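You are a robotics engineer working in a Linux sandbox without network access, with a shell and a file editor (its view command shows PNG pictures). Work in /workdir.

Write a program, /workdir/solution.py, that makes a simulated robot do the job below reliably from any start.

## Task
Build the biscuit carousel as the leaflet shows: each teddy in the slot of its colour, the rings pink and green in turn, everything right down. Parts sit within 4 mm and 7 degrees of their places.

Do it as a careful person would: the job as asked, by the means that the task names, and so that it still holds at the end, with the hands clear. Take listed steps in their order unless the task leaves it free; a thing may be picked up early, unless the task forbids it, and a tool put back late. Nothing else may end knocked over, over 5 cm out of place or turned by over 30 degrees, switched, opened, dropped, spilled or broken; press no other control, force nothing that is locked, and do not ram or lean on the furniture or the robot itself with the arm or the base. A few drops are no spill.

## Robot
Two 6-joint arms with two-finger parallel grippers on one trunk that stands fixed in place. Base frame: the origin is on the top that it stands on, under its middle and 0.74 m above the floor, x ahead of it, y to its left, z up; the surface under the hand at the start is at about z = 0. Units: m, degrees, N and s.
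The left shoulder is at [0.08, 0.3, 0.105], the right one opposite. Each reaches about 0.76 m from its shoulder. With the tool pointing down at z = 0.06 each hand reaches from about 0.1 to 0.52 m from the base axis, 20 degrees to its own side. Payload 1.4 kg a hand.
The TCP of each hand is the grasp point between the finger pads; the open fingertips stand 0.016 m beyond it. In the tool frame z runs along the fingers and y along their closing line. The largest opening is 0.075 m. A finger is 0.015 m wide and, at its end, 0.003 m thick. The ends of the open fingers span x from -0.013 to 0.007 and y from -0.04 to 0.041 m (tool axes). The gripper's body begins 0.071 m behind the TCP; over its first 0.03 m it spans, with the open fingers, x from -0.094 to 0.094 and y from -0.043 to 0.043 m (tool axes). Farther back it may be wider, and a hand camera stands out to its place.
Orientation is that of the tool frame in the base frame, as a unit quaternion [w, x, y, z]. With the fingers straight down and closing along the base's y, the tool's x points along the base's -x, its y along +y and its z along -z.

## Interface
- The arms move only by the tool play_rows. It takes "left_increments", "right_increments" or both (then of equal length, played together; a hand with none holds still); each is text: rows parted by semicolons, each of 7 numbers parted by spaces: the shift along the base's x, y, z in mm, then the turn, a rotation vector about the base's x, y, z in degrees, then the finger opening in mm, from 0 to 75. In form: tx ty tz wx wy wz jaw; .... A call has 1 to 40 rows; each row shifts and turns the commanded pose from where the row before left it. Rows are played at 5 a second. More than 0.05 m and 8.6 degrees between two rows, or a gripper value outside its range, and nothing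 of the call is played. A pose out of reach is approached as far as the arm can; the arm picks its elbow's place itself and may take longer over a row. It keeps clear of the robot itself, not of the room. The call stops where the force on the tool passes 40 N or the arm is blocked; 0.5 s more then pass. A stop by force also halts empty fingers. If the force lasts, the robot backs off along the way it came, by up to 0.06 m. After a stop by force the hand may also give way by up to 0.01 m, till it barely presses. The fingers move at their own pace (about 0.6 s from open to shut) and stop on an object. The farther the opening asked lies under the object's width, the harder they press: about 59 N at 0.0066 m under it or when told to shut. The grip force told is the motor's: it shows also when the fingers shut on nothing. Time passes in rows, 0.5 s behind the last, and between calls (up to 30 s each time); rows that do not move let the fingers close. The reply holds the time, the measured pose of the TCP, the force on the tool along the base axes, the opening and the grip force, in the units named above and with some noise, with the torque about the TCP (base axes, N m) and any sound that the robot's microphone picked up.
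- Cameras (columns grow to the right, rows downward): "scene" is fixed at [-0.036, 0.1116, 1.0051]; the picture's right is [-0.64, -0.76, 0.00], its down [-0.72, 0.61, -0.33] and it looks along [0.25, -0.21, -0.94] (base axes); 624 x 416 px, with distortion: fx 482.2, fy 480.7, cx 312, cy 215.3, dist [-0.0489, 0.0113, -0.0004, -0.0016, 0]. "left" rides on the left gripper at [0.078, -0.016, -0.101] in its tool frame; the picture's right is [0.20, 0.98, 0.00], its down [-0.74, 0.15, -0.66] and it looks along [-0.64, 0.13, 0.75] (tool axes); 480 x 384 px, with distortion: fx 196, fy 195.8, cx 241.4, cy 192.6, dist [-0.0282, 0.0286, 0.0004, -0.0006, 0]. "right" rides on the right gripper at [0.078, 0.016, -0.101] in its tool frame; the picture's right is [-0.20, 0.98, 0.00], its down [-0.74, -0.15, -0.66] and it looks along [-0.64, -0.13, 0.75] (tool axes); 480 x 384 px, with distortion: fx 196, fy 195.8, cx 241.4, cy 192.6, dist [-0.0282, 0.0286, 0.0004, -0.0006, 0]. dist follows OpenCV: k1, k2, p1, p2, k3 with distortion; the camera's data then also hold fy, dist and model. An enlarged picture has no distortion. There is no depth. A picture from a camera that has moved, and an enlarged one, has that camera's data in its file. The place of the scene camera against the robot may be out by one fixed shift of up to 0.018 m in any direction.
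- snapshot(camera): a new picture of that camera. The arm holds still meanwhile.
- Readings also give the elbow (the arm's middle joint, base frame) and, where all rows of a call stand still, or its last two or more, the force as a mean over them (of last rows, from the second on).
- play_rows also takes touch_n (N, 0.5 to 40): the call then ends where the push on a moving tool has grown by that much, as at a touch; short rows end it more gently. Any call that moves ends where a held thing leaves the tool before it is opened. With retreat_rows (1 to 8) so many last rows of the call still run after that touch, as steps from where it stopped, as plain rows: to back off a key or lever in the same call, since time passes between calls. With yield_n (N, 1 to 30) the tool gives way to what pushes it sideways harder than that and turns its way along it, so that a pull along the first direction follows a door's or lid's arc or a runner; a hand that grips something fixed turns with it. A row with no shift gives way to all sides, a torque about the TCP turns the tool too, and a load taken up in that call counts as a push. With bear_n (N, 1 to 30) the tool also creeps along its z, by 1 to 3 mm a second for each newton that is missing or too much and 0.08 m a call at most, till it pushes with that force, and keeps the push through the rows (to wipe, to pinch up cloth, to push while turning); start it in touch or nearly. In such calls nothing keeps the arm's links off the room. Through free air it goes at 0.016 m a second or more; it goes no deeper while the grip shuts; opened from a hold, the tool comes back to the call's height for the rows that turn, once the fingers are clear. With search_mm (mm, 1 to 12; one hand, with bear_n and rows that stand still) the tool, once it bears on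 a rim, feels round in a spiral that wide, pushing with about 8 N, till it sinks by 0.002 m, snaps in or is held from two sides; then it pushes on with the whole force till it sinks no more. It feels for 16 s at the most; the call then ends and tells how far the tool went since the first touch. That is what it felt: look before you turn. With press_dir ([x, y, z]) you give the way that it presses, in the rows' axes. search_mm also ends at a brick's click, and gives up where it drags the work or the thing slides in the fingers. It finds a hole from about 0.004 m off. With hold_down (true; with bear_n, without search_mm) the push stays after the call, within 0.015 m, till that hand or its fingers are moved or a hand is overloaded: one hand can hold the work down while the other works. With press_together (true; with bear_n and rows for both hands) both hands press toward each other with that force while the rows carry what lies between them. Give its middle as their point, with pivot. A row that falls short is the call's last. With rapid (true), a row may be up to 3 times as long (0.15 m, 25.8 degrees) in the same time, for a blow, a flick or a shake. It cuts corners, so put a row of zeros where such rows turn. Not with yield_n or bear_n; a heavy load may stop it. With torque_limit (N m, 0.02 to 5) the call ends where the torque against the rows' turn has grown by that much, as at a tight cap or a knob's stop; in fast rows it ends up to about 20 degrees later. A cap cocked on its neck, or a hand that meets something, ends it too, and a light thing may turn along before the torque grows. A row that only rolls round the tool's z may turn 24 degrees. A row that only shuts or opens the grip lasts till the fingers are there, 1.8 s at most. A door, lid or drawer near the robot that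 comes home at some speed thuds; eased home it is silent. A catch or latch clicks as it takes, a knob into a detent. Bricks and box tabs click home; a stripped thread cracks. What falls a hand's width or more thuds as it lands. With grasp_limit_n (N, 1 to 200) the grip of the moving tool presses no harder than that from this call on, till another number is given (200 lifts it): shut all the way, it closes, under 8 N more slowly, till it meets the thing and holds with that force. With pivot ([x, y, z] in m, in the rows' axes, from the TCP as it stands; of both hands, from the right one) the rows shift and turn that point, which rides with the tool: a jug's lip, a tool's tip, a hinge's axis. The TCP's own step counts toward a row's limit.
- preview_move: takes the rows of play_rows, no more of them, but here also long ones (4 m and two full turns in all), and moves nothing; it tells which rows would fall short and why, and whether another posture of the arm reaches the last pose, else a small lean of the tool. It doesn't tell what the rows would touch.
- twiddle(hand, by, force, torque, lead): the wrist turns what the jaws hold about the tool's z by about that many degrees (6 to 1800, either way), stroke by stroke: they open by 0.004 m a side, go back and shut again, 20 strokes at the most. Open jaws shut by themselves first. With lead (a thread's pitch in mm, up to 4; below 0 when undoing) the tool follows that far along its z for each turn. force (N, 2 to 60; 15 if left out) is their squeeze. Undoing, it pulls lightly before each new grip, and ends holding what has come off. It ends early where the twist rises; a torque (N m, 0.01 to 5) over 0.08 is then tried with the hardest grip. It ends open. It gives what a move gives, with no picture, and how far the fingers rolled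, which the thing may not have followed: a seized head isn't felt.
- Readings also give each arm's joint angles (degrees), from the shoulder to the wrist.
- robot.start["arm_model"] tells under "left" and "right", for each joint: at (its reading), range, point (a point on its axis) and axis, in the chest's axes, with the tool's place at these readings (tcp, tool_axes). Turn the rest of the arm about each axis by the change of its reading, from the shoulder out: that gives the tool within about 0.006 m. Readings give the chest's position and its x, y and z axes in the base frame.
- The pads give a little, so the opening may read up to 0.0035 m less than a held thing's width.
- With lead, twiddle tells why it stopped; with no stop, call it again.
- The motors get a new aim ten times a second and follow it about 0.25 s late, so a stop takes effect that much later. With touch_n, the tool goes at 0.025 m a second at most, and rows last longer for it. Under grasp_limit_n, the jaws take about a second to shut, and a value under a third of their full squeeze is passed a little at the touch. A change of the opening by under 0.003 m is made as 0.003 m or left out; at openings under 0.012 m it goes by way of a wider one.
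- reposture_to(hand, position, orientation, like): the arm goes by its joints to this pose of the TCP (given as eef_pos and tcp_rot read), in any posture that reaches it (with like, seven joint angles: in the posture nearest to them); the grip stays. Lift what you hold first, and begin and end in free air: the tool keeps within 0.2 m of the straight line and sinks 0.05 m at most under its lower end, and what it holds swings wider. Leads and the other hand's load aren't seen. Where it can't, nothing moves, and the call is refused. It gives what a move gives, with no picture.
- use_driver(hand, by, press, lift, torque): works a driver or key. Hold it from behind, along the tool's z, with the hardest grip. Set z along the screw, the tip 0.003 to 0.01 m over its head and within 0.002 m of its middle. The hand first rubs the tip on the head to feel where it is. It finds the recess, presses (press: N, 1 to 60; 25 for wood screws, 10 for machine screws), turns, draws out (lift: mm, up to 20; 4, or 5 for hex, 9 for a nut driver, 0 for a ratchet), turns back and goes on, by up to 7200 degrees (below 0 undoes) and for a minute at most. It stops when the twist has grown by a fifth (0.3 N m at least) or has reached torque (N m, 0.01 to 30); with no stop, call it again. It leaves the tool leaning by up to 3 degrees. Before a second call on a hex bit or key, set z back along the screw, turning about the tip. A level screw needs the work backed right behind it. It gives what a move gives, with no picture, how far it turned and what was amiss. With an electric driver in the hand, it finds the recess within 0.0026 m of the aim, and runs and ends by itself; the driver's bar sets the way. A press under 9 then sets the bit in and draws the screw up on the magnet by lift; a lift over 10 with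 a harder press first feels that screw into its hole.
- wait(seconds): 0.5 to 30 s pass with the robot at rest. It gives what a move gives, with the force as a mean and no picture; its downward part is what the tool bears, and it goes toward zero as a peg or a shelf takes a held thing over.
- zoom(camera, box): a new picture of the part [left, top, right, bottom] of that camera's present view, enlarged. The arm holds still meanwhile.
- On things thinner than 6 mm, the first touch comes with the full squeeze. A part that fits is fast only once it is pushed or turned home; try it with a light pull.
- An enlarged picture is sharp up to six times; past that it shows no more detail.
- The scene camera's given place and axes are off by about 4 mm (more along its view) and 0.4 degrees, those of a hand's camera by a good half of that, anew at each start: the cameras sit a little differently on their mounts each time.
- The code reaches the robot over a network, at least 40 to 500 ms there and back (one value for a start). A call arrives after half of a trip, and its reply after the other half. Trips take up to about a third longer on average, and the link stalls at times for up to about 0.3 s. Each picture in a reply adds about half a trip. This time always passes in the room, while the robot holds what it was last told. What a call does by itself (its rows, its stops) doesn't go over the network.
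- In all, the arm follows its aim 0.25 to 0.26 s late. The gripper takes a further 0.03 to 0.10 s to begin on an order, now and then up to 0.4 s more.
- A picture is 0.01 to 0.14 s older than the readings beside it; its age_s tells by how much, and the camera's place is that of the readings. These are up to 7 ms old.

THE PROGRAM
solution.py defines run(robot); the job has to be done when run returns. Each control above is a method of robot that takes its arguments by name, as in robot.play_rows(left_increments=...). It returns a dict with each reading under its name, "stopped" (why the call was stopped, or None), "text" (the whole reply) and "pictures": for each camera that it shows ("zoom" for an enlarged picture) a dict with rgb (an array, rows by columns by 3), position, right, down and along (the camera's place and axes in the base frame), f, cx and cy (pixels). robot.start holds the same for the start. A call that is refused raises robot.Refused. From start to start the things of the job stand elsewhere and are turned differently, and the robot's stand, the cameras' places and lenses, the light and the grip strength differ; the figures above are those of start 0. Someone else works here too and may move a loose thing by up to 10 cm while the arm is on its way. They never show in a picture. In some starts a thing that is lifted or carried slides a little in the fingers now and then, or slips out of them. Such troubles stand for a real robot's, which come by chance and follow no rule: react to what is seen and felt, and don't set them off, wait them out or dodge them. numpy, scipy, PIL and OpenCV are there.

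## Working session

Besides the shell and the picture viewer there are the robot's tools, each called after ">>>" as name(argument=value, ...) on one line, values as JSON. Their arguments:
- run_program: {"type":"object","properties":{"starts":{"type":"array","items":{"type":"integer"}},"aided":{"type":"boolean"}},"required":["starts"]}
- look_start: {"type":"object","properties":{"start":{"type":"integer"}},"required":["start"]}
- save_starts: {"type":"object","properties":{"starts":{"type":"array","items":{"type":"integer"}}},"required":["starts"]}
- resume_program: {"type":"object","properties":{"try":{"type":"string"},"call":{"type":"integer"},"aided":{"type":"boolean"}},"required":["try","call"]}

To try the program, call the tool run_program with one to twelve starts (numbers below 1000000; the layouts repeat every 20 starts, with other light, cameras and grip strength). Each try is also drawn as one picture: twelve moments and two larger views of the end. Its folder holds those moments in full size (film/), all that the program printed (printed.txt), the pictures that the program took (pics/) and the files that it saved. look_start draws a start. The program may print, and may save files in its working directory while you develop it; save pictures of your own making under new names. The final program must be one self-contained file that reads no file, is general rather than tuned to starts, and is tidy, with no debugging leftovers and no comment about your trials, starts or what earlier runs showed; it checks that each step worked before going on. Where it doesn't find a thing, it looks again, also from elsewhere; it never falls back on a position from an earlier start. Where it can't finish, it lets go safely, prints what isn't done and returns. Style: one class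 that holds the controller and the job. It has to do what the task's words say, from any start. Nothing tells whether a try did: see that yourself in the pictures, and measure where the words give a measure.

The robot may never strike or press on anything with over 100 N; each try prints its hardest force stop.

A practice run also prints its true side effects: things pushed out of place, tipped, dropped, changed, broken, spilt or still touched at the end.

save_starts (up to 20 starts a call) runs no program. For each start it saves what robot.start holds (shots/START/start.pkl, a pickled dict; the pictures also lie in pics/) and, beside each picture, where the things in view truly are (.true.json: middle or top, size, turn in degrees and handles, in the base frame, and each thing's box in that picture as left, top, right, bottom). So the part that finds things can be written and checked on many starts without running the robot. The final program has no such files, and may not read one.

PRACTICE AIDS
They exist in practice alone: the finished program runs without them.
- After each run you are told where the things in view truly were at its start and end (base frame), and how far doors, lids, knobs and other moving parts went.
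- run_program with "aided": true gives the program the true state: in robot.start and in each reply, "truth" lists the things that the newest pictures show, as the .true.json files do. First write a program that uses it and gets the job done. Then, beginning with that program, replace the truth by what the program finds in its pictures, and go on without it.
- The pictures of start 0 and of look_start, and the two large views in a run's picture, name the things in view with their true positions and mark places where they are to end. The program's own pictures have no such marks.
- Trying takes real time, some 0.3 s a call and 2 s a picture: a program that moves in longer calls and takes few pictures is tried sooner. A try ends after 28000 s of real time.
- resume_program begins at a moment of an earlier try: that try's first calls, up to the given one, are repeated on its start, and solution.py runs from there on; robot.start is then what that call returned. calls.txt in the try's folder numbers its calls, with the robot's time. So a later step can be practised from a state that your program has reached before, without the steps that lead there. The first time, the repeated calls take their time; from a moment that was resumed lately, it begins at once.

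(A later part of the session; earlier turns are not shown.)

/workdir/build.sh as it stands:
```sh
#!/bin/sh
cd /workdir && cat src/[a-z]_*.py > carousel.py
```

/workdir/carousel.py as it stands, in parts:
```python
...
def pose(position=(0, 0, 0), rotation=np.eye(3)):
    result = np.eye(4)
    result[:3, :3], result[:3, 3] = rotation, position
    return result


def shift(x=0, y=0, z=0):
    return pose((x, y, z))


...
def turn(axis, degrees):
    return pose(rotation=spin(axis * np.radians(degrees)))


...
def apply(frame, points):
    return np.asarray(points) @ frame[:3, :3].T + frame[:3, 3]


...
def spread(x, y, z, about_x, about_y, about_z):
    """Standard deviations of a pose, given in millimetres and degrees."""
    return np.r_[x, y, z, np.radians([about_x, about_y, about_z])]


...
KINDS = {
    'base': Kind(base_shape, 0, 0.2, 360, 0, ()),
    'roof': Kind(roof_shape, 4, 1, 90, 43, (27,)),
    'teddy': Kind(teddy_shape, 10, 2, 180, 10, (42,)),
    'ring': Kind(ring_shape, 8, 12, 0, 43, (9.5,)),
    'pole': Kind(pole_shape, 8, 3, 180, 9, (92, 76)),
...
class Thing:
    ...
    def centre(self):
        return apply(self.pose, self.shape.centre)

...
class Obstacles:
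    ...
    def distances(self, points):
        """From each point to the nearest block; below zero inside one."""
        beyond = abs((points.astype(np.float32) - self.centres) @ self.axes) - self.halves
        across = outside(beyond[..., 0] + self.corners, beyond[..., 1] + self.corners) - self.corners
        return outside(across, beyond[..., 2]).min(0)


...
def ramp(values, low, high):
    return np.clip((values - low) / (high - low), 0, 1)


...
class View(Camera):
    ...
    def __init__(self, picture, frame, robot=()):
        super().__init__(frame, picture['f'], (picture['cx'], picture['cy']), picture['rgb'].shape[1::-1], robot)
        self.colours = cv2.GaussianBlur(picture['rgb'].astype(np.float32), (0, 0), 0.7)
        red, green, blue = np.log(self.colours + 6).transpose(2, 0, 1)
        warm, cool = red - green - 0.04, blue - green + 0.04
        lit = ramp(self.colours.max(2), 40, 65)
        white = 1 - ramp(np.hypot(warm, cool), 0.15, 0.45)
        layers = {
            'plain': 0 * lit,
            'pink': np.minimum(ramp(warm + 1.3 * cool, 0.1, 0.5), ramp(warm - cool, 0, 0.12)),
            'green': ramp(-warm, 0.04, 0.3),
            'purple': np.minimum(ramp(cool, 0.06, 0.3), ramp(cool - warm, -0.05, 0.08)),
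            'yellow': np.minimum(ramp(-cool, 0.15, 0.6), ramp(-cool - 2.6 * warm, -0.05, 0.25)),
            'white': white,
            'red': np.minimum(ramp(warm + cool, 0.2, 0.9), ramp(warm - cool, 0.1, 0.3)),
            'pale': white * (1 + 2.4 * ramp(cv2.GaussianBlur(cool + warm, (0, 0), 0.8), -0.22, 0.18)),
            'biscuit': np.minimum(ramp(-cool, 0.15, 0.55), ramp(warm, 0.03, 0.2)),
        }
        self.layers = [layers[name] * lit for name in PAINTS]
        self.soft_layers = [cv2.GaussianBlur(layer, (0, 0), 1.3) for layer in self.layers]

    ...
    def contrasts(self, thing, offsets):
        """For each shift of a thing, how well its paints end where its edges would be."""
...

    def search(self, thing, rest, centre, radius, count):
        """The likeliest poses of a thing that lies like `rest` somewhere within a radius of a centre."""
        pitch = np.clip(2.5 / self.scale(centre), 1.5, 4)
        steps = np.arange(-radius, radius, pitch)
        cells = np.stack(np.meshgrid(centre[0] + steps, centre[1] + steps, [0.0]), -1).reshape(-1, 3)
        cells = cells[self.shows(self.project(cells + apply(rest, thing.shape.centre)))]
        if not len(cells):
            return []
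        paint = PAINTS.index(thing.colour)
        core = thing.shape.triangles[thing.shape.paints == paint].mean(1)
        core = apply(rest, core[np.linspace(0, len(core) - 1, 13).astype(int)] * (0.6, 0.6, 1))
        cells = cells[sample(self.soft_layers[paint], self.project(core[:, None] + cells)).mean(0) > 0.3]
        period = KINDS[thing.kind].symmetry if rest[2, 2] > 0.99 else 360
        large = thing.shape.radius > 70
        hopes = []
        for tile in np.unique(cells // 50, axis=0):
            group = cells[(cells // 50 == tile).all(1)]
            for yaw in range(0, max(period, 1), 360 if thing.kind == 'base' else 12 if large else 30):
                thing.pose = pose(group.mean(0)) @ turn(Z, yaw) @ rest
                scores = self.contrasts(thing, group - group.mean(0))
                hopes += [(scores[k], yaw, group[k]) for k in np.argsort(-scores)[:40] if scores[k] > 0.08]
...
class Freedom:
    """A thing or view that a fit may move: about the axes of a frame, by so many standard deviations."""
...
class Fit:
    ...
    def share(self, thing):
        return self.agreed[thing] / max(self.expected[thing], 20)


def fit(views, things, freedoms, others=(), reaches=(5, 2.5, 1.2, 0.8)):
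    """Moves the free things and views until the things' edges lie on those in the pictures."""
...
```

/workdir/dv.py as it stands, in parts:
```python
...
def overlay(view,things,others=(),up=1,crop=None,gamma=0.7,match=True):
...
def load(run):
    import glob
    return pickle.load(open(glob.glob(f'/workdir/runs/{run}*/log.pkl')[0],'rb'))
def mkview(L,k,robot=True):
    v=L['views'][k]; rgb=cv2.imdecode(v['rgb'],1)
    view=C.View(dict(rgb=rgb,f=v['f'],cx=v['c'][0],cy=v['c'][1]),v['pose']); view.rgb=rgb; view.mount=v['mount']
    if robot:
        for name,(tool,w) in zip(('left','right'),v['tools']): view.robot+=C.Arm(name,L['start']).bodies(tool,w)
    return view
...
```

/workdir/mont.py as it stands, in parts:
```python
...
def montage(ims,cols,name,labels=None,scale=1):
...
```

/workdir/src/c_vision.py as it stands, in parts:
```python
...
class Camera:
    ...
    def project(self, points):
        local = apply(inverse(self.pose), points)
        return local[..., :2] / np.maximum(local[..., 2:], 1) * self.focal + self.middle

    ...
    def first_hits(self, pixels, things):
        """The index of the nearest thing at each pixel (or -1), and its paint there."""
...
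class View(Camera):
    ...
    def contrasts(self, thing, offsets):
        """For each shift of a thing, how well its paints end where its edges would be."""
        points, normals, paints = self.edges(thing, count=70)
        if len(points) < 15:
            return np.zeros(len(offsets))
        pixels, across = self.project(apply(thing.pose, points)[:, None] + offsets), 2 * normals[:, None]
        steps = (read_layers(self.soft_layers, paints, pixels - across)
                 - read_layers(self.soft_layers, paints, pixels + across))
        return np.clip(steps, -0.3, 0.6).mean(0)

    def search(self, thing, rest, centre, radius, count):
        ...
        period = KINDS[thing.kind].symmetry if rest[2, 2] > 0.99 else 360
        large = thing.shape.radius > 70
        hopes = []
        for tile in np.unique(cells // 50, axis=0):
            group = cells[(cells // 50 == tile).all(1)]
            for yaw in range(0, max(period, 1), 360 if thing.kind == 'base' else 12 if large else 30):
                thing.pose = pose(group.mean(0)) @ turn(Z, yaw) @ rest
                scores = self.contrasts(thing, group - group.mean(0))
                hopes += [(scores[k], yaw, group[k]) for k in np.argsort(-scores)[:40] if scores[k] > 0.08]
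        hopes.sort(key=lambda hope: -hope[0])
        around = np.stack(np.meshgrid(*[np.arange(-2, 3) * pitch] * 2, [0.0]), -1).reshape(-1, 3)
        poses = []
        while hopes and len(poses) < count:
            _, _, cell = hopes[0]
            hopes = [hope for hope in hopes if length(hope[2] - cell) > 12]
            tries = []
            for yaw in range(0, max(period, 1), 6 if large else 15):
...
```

View /workdir/v/m.png

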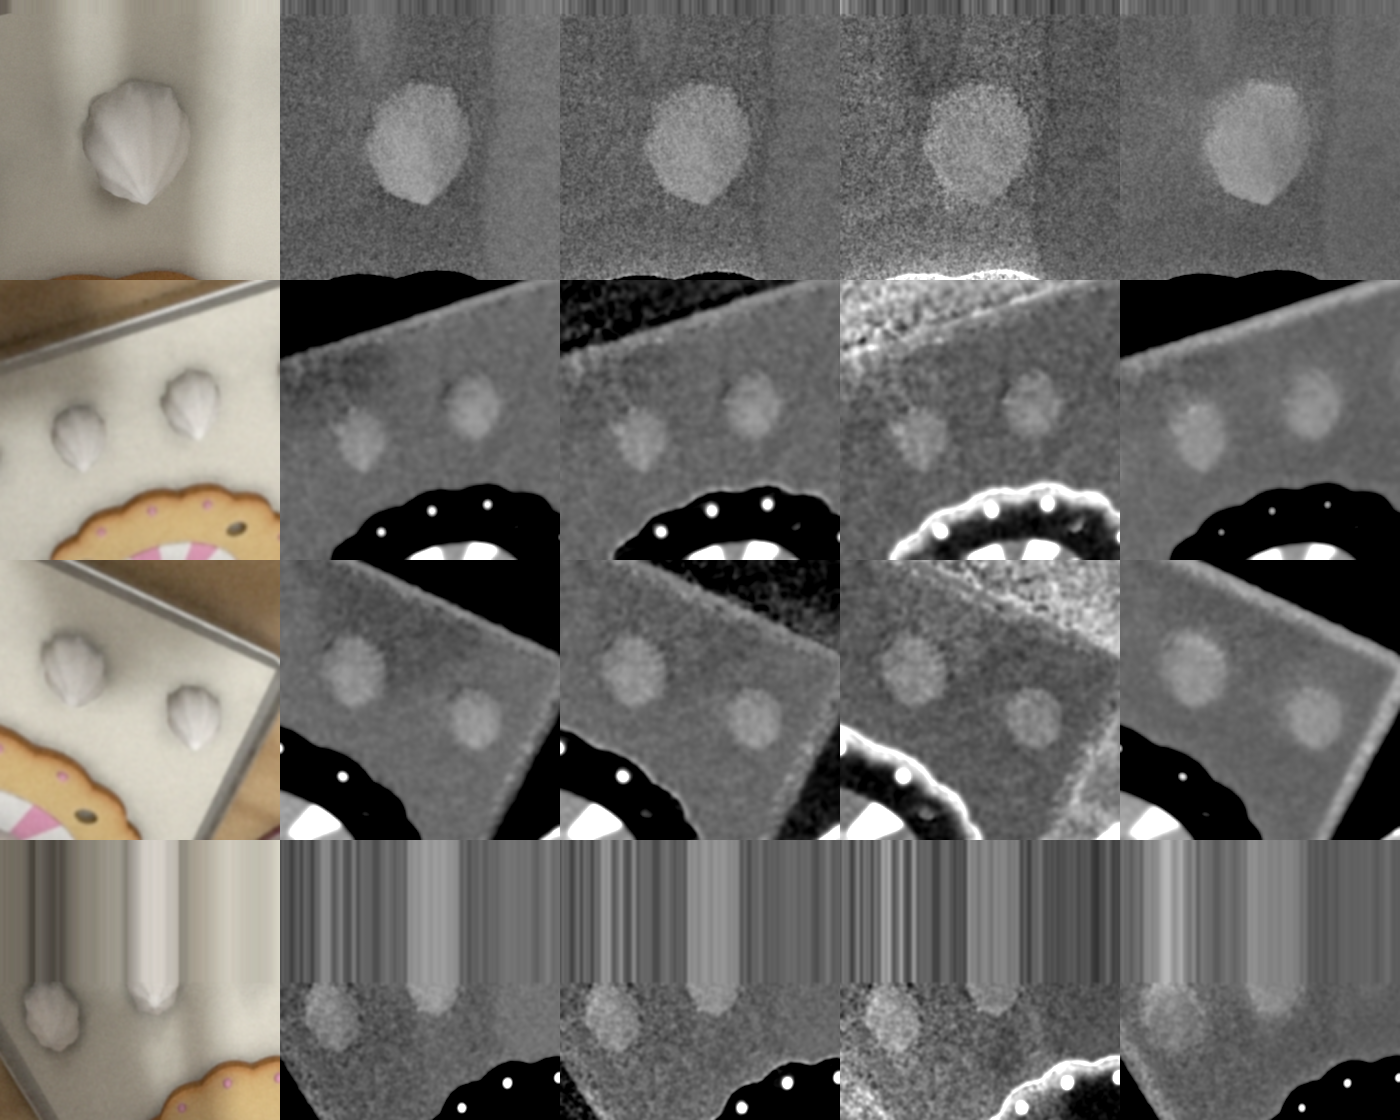

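```bash
cd /workdir && python3 - <<'E'
s=open('src/c_vision.py').read()
s=s.replace("""white * (1 + 2.4 * ramp(cv2.GaussianBlur(cool + warm, (0, 0), 0.8), -0.22, 0.18)),""","""6 * ramp(tint, -0.3, 0.15) * (1 - ramp(np.maximum(abs(warm), cool), 0.15, 0.3)),""").replace("""            'white': white,
""","""            'white': 1 - ramp(np.hypot(warm, cool), 0.15, 0.45),
""").replace("""        white = 1 - ramp(np.hypot(warm, cool), 0.15, 0.45)
""","""        tint = cv2.GaussianBlur(cool + 0.4 * warm - 0.03 * (green - 5), (0, 0), 1.1)
""")
s=s.replace('''    def search(self, thing, rest, centre, radius, count):
        """The likeliest poses of a thing that lies like `rest` somewhere within a radius of a centre."""''','''    def search(self, thing, rest, centre, radius, count, taken=None):
        """The likeliest poses of a thing that lies like `rest` on a free spot within a radius of a centre."""''')
s=s.replace('''        period = KINDS''','''        if taken and len(cells):
            cells = cells[taken.distances(cells + apply(rest, thing.shape.centre)) > 3]
        period = KINDS''')
open('src/c_vision.py','w').write(s)
E
./build.sh; cat > t10.py <<'E'
from dv import *
from carousel import *
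import time
L=load('009')
known=[Thing('base','white',shift(365.2,-52.8)@turn(Z,1)),Thing('roof','pink',shift(400,-285,2)@turn(Z,3))]
ims=[]
for k in (21,22,17,16,19):
    v=mkview(L,k); print('view',k); T=[]
    for p in v.search(Thing('meringue','pale',np.eye(4)),shift(z=4),np.array([250,-200,0.]),230,8,Obstacles(known)):
        t=Thing('meringue','pale',p); c0=v.contrasts(t,np.zeros((1,3)))[0]; r=fit([v],[t],[Freedom(t,pose(t.foot),spread(10,10,2,1,1,10))],known); T.append(t)
        print('   %.2f/%d c0 %.2f c%.2f'%(r.share(t),r.expected[t],c0,v.contrasts(t,np.zeros((1,3)))[0]),p[:3,3],t.foot)
    ims.append(overlay(v,T,known,up=1.5))
montage(ims[:4],2,'m')
E
time python3 t10.py
```

```text
view 21
   0.40/14 c0 0.47 c0.27 [ 404.86 -322.47    4.  ] [ 400.6  -321.09    3.73]
   0.20/15 c0 0.47 c0.47 [ 389.77 -256.44    4.  ] [ 389.91 -256.43    3.92]
   0.45/13 c0 0.38 c0.40 [ 410.52 -313.03    4.  ] [ 408.09 -315.37    3.85]
   0.00/0 c0 0.42 c0.42 [ 423.72 -277.19    4.  ] [ 423.72 -277.19    4.  ]
   0.35/17 c0 0.45 c0.25 [ 367.13 -280.96    4.  ] [ 363.18 -283.87    3.69]
   0.35/13 c0 0.48 c0.26 [ 416.18 -252.66    4.  ] [ 409.68 -252.6     3.69]
   0.20/4 c0 0.45 c0.25 [450.14 -43.25   4.  ] [448.95 -53.66   3.44]
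   0.40/15 c0 0.44 c0.41 [ 380.33 -307.37    4.  ] [ 380.8  -309.47    4.07]
view 22
   0.20/9 c0 0.57 c0.45 [ 380.17 -305.09    4.  ] [ 377.94 -305.1     3.8 ]
   0.00/1 c0 0.52 c0.51 [448.87 -44.85   4.  ] [447.95 -45.56   3.91]
   0.30/15 c0 0.47 c0.10 [ 413.48 -250.96    4.  ] [ 407.03 -255.34    3.64]
   0.25/17 c0 0.43 c0.37 [ 388.49 -255.12    4.  ] [ 386.35 -255.45    3.75]
   0.00/1 c0 0.48 c0.48 [440.54 -11.54   4.  ] [440.57 -11.62   4.  ]
   0.05/1 c0 0.48 c0.25 [446.79 -26.11   4.  ] [436.95 -33.68   3.01]
   0.15/27 c0 0.43 c0.38 [ 376.   -151.03    4.  ] [ 379.65 -150.52    4.07]
   0.05/2 c0 0.41 c0.38 [419.72  17.6    4.  ] [417.19  18.64   3.9 ]
view 17
   0.32/22 c0 0.39 c0.31 [ 473. -232.    4.] [ 471.18 -233.69    3.5 ]
   0.89/54 c0 0.38 c0.39 [ 279.5 -367.     4. ] [ 279.73 -367.14    4.38]
   0.50/22 c0 0.39 c0.28 [ 369.5 -281.5    4. ] [ 367.97 -283.85    3.72]
   0.55/17 c0 0.38 c0.33 [ 405.5 -320.5    4. ] [ 408.17 -318.85    3.92]
   0.10/20 c0 0.37 c0.32 [ 479.  -326.5    4. ] [ 478.25 -323.2     3.86]
   0.35/10 c0 0.38 c0.33 [ 435.5 -272.5    4. ] [ 432.58 -273.59    3.89]
   0.55/13 c0 0.37 c0.25 [ 428. -304.    4.] [ 417.33 -312.59    3.7 ]
   0.55/15 c0 0.38 c0.19 [ 413. -250.    4.] [ 413.16 -252.98    4.14]
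view 16
   0.57/21 c0 0.31 c0.23 [437.97   0.45   4.  ] [432.75   3.66   3.66]
   0.10/2 c0 0.39 c0.18 [448.89 -63.5    4.  ] [439.77 -55.38   3.1 ]
   0.05/1 c0 0.20 c0.00 [458.24 -75.97   4.  ] [447.74 -79.54   3.7 ]
   0.38/34 c0 0.22 c0.19 [419.25  23.84   4.  ] [420.04  24.87   3.55]
   0.45/18 c0 0.29 c0.22 [439.53  -8.91   4.  ] [436.2   -4.95   3.62]
   0.10/2 c0 0.27 c0.14 [450.45 -47.9    4.  ] [440.29 -38.14   2.99]
   0.10/4 c0 0.22 c0.23 [445.77 -27.63   4.  ] [438.45 -25.12   3.52]
   0.16/32 c0 0.18 c0.10 [447.33   5.12   4.  ] [448.59   5.76   4.13]
view 19
   0.10/7 c0 0.58 c0.46 [ 453.98 -351.09    4.  ] [ 450.31 -351.81    3.87]
   0.20/7 c0 0.57 c0.51 [ 450.39 -347.51    4.  ] [ 446.45 -341.68    3.2 ]
   0.10/2 c0 0.56 c0.17 [ 457.57 -358.27    4.  ] [ 449.03 -362.47    3.92]
   0.15/11 c0 0.50 c0.48 [ 346.38 -365.44    4.  ] [ 347.22 -363.38    3.8 ]
   0.15/11 c0 0.43 c0.38 [ 364.31 -293.71    4.  ] [ 365.63 -290.59    3.74]
   0.40/13 c0 0.50 c0.41 [ 378.66 -257.84    4.  ] [ 375.55 -251.3     3.56]
   0.10/2 c0 0.51 c0.29 [446.81 -82.1    4.  ] [439.01 -79.42   3.4 ]
   0.05/1 c0 0.47 c0.48 [ 414.53 -336.75    4.  ] [ 413.64 -337.18    4.  ]
real	0m2.710s
user	0m3.147s
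sys	0m0.076s
```

```bash
cd /workdir && python3 - <<'E'
s=open('src/c_vision.py').read()
s=s.replace("count, taken=None):","count, known=()):")
s=s.replace('''        if taken and len(cells):
            cells = cells[taken.distances(cells + apply(rest, thing.shape.centre)) > 3]
''','''        cells = cells[self.first_hits(self.project(cells + apply(rest, thing.shape.centre)), known)[0] < 0]
''')
open('src/c_vision.py','w').write(s)
E
./build.sh; sed -i 's/Obstacles(known)/known/' t10.py; time python3 t10.py
```

```text
view 21
   0.15/3 c0 0.38 c0.24 [ 478.43 -280.96    4.  ] [ 455.16 -282.91    2.35]
   0.15/13 c0 0.41 c0.41 [ 467.12 -228.14    4.  ] [ 467.47 -229.57    4.  ]
   0.30/19 c0 0.40 c0.40 [ 469.   -343.22    4.  ] [ 471.16 -343.68    4.1 ]
   0.15/15 c0 0.38 c0.30 [ 476.55 -328.13    4.  ] [ 470.94 -331.04    3.61]
   0.30/20 c0 0.37 c0.35 [ 459.57 -216.82    4.  ] [ 456.28 -216.98    3.96]
   0.51/41 c0 0.37 c0.33 [ 248.27 -390.38    4.  ] [ 250.56 -392.08    4.36]
   0.25/9 c0 0.32 c0.14 [ 459.57 -271.53    4.  ] [ 453.6  -276.2     3.57]
   0.26/23 c0 0.37 c0.34 [ 472.77 -352.65    4.  ] [ 465.52 -353.86    3.5 ]
view 22
   0.20/17 c0 0.38 c0.19 [ 465.52 -228.06    4.  ] [ 458.28 -229.83    3.5 ]
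   0.30/20 c0 0.38 c0.35 [ 457.2  -215.57    4.  ] [ 454.1  -215.28    3.56]
   0.15/11 c0 0.37 c0.33 [ 473.85 -284.27    4.  ] [ 462.95 -285.42    3.25]
   0.26/27 c0 0.33 c0.21 [276.07 -13.62   4.  ] [279.83 -13.22   4.06]
   0.31/26 c0 0.30 c0.25 [ 453.03 -182.26    4.  ] [ 446.32 -184.69    3.92]
   0.69/45 c0 0.31 c0.29 [ 271.91 -265.53    4.  ] [ 273.08 -266.28    3.74]
   0.43/42 c0 0.33 c0.30 [ 236.52 -194.75    4.  ] [ 237.58 -197.91    3.86]
   0.60/40 c0 0.30 c0.27 [ 269.83 -215.57    4.  ] [ 267.37 -216.49    3.59]
view 17
   0.32/22 c0 0.39 c0.31 [ 473. -232.    4.] [ 471.18 -233.69    3.5 ]
   0.89/54 c0 0.38 c0.39 [ 279.5 -367.     4. ] [ 279.73 -367.14    4.38]
   0.29/21 c0 0.36 c0.34 [ 477.5 -329.5    4. ] [ 480.61 -327.7     4.82]
   0.29/28 c0 0.30 c0.32 [ 476.  -344.5    4. ] [ 474.98 -345.55    4.33]
   0.85/27 c0 0.37 c0.35 [ 276.5 -317.5    4. ] [ 276.46 -316.88    3.23]
   0.38/29 c0 0.32 c0.24 [ 465.5 -382.     4. ] [ 467.08 -376.71    4.09]
   0.35/34 c0 0.27 c0.23 [ 456.5 -181.     4. ] [ 452.72 -184.97    3.87]
   0.38/29 c0 0.26 c0.24 [ 479.  -380.5    4. ] [ 468.31 -376.98    3.54]
view 16
   0.10/2 c0 0.22 c0.37 [456.68 -66.62   4.  ] [445.11 -70.43   3.67]
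   0.16/32 c0 0.16 c0.10 [445.77   6.68   4.  ] [448.43   5.74   4.3 ]
   0.24/34 c0 0.16 c0.16 [423.93  28.52   4.  ] [423.45  23.19   3.34]
   0.18/33 c0 0.18 c0.10 [434.85  20.72   4.  ] [436.43  23.14   4.  ]
   0.35/13 c0 0.21 c0.24 [445.77 -16.71   4.  ] [437.13  -5.67   3.05]
   0.10/5 c0 0.00 c0.00 [458.24 -85.33   4.  ] [458.49 -89.34   4.25]
   0.30/15 c0 0.21 c0.26 [448.89 -27.63   4.  ] [442.29 -20.83   3.4 ]
   0.15/4 c0 0.17 c0.20 [456.68 -52.58   4.  ] [446.86 -56.01   3.72]
view 19
   0.10/7 c0 0.58 c0.46 [ 453.98 -351.09    4.  ] [ 450.31 -351.81    3.87]
   0.25/7 c0 0.56 c0.18 [ 461.15 -365.44    4.  ] [ 450.35 -363.15    3.12]
   0.15/11 c0 0.50 c0.48 [ 346.38 -365.44    4.  ] [ 347.22 -363.38    3.8 ]
   0.35/14 c0 0.48 c0.47 [ 249.54 -369.03    4.  ] [ 246.37 -374.21    4.45]
   0.40/11 c0 0.46 c0.47 [ 471.91 -361.85    4.  ] [ 471.56 -365.7     3.97]
   0.54/24 c0 0.44 c0.44 [ 238.78 -196.87    4.  ] [ 239.37 -202.59    4.73]
   0.25/8 c0 0.49 c0.45 [ 339.21 -354.68    4.  ] [ 336.89 -358.09    4.21]
   0.45/18 c0 0.45 c0.45 [ 464.74 -186.11    4.  ] [ 466.66 -189.38    4.35]
real	0m2.822s
user	0m3.264s
sys	0m0.063s
```

```bash
cd /workdir && python3 - <<'E'
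s=open('src/c_vision.py').read()
s=s.replace("""        return np.clip(steps, -0.3, 0.6).mean(0)
""","""        return np.clip(steps / (0.22 if thing.colour == 'pale' else 0.6), -0.5, 1).mean(0)
""").replace("if scores[k] > 0.08]","if scores[k] > 0.13]")
open('src/c_vision.py','w').write(s)
E
./build.sh; time python3 t10.py | head -28
```

```text
view 21
   0.70/37 c0 0.99 c0.96 [ 278.46 -367.74    4.  ] [ 277.45 -368.2     3.67]
   0.55/38 c0 0.98 c0.92 [ 276.57 -316.81    4.  ] [ 273.08 -317.47    5.09]
   0.55/40 c0 0.97 c0.83 [ 274.69 -267.76    4.  ] [ 271.33 -269.09    4.5 ]
   0.49/43 c0 0.94 c0.95 [ 270.91 -216.82    4.  ] [ 272.16 -216.27    2.29]
   0.10/2 c0 0.84 c0.55 [ 467.12 -282.85    4.  ] [ 464.08 -278.05    3.8 ]
   0.25/15 c0 0.84 c0.38 [ 469.   -228.14    4.  ] [ 460.17 -231.97    3.36]
   0.50/40 c0 0.75 c0.77 [ 180.36 -322.47    4.  ] [ 180.31 -322.97    3.9 ]
   0.40/19 c0 0.71 c0.64 [ 474.66 -213.05    4.  ] [ 460.67 -217.21    3.08]
view 22
   0.65/40 c0 0.99 c0.93 [ 267.74 -215.57    4.  ] [ 266.95 -216.56    4.19]
   0.69/45 c0 0.99 c0.97 [ 271.91 -265.53    4.  ] [ 273.08 -266.28    3.74]
   0.26/27 c0 0.67 c0.62 [ 461.36 -213.48    4.  ] [ 452.29 -207.81    3.93]
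   0.37/30 c0 0.75 c0.70 [255.25 -49.02   4.  ] [258.02 -44.99   4.53]
   0.24/25 c0 0.74 c0.27 [273.99 -11.54   4.  ] [284.01  -9.08   4.16]
   0.10/19 c0 0.69 c0.51 [ 461.36 -223.89    4.  ] [ 457.56 -223.75    3.8 ]
   0.20/11 c0 0.69 c0.56 [ 467.6  -284.27    4.  ] [ 460.58 -282.21    3.52]
   0.10/8 c0 0.75 c0.74 [425.97  28.01   4.  ] [427.29  28.5    4.11]
view 17
   0.85/27 c0 1.00 c0.95 [ 276.5 -317.5    4. ] [ 276.46 -316.88    3.23]
   0.89/54 c0 0.93 c0.94 [ 279.5 -367.     4. ] [ 279.73 -367.14    4.38]
   0.38/26 c0 0.85 c0.81 [ 477.5 -236.5    4. ] [ 478.05 -236.1     4.14]
   0.23/30 c0 0.70 c0.72 [ 473. -229.    4.] [ 473.28 -226.24    4.17]
   0.29/21 c0 0.71 c0.56 [ 482. -322.    4.] [ 478.61 -317.93    4.18]
   0.19/26 c0 0.64 c0.63 [ 476. -334.    4.] [ 478.69 -334.7     3.79]
   0.34/29 c0 0.65 c0.45 [ 465.5 -383.5    4. ] [ 461.6  -377.12    3.83]
   0.29/41 c0 0.64 c0.46 [ 353. -358.    4.] [ 351.39 -360.36    4.07]
view 16
real	0m2.733s
user	0m3.137s
sys	0m0.114s
```

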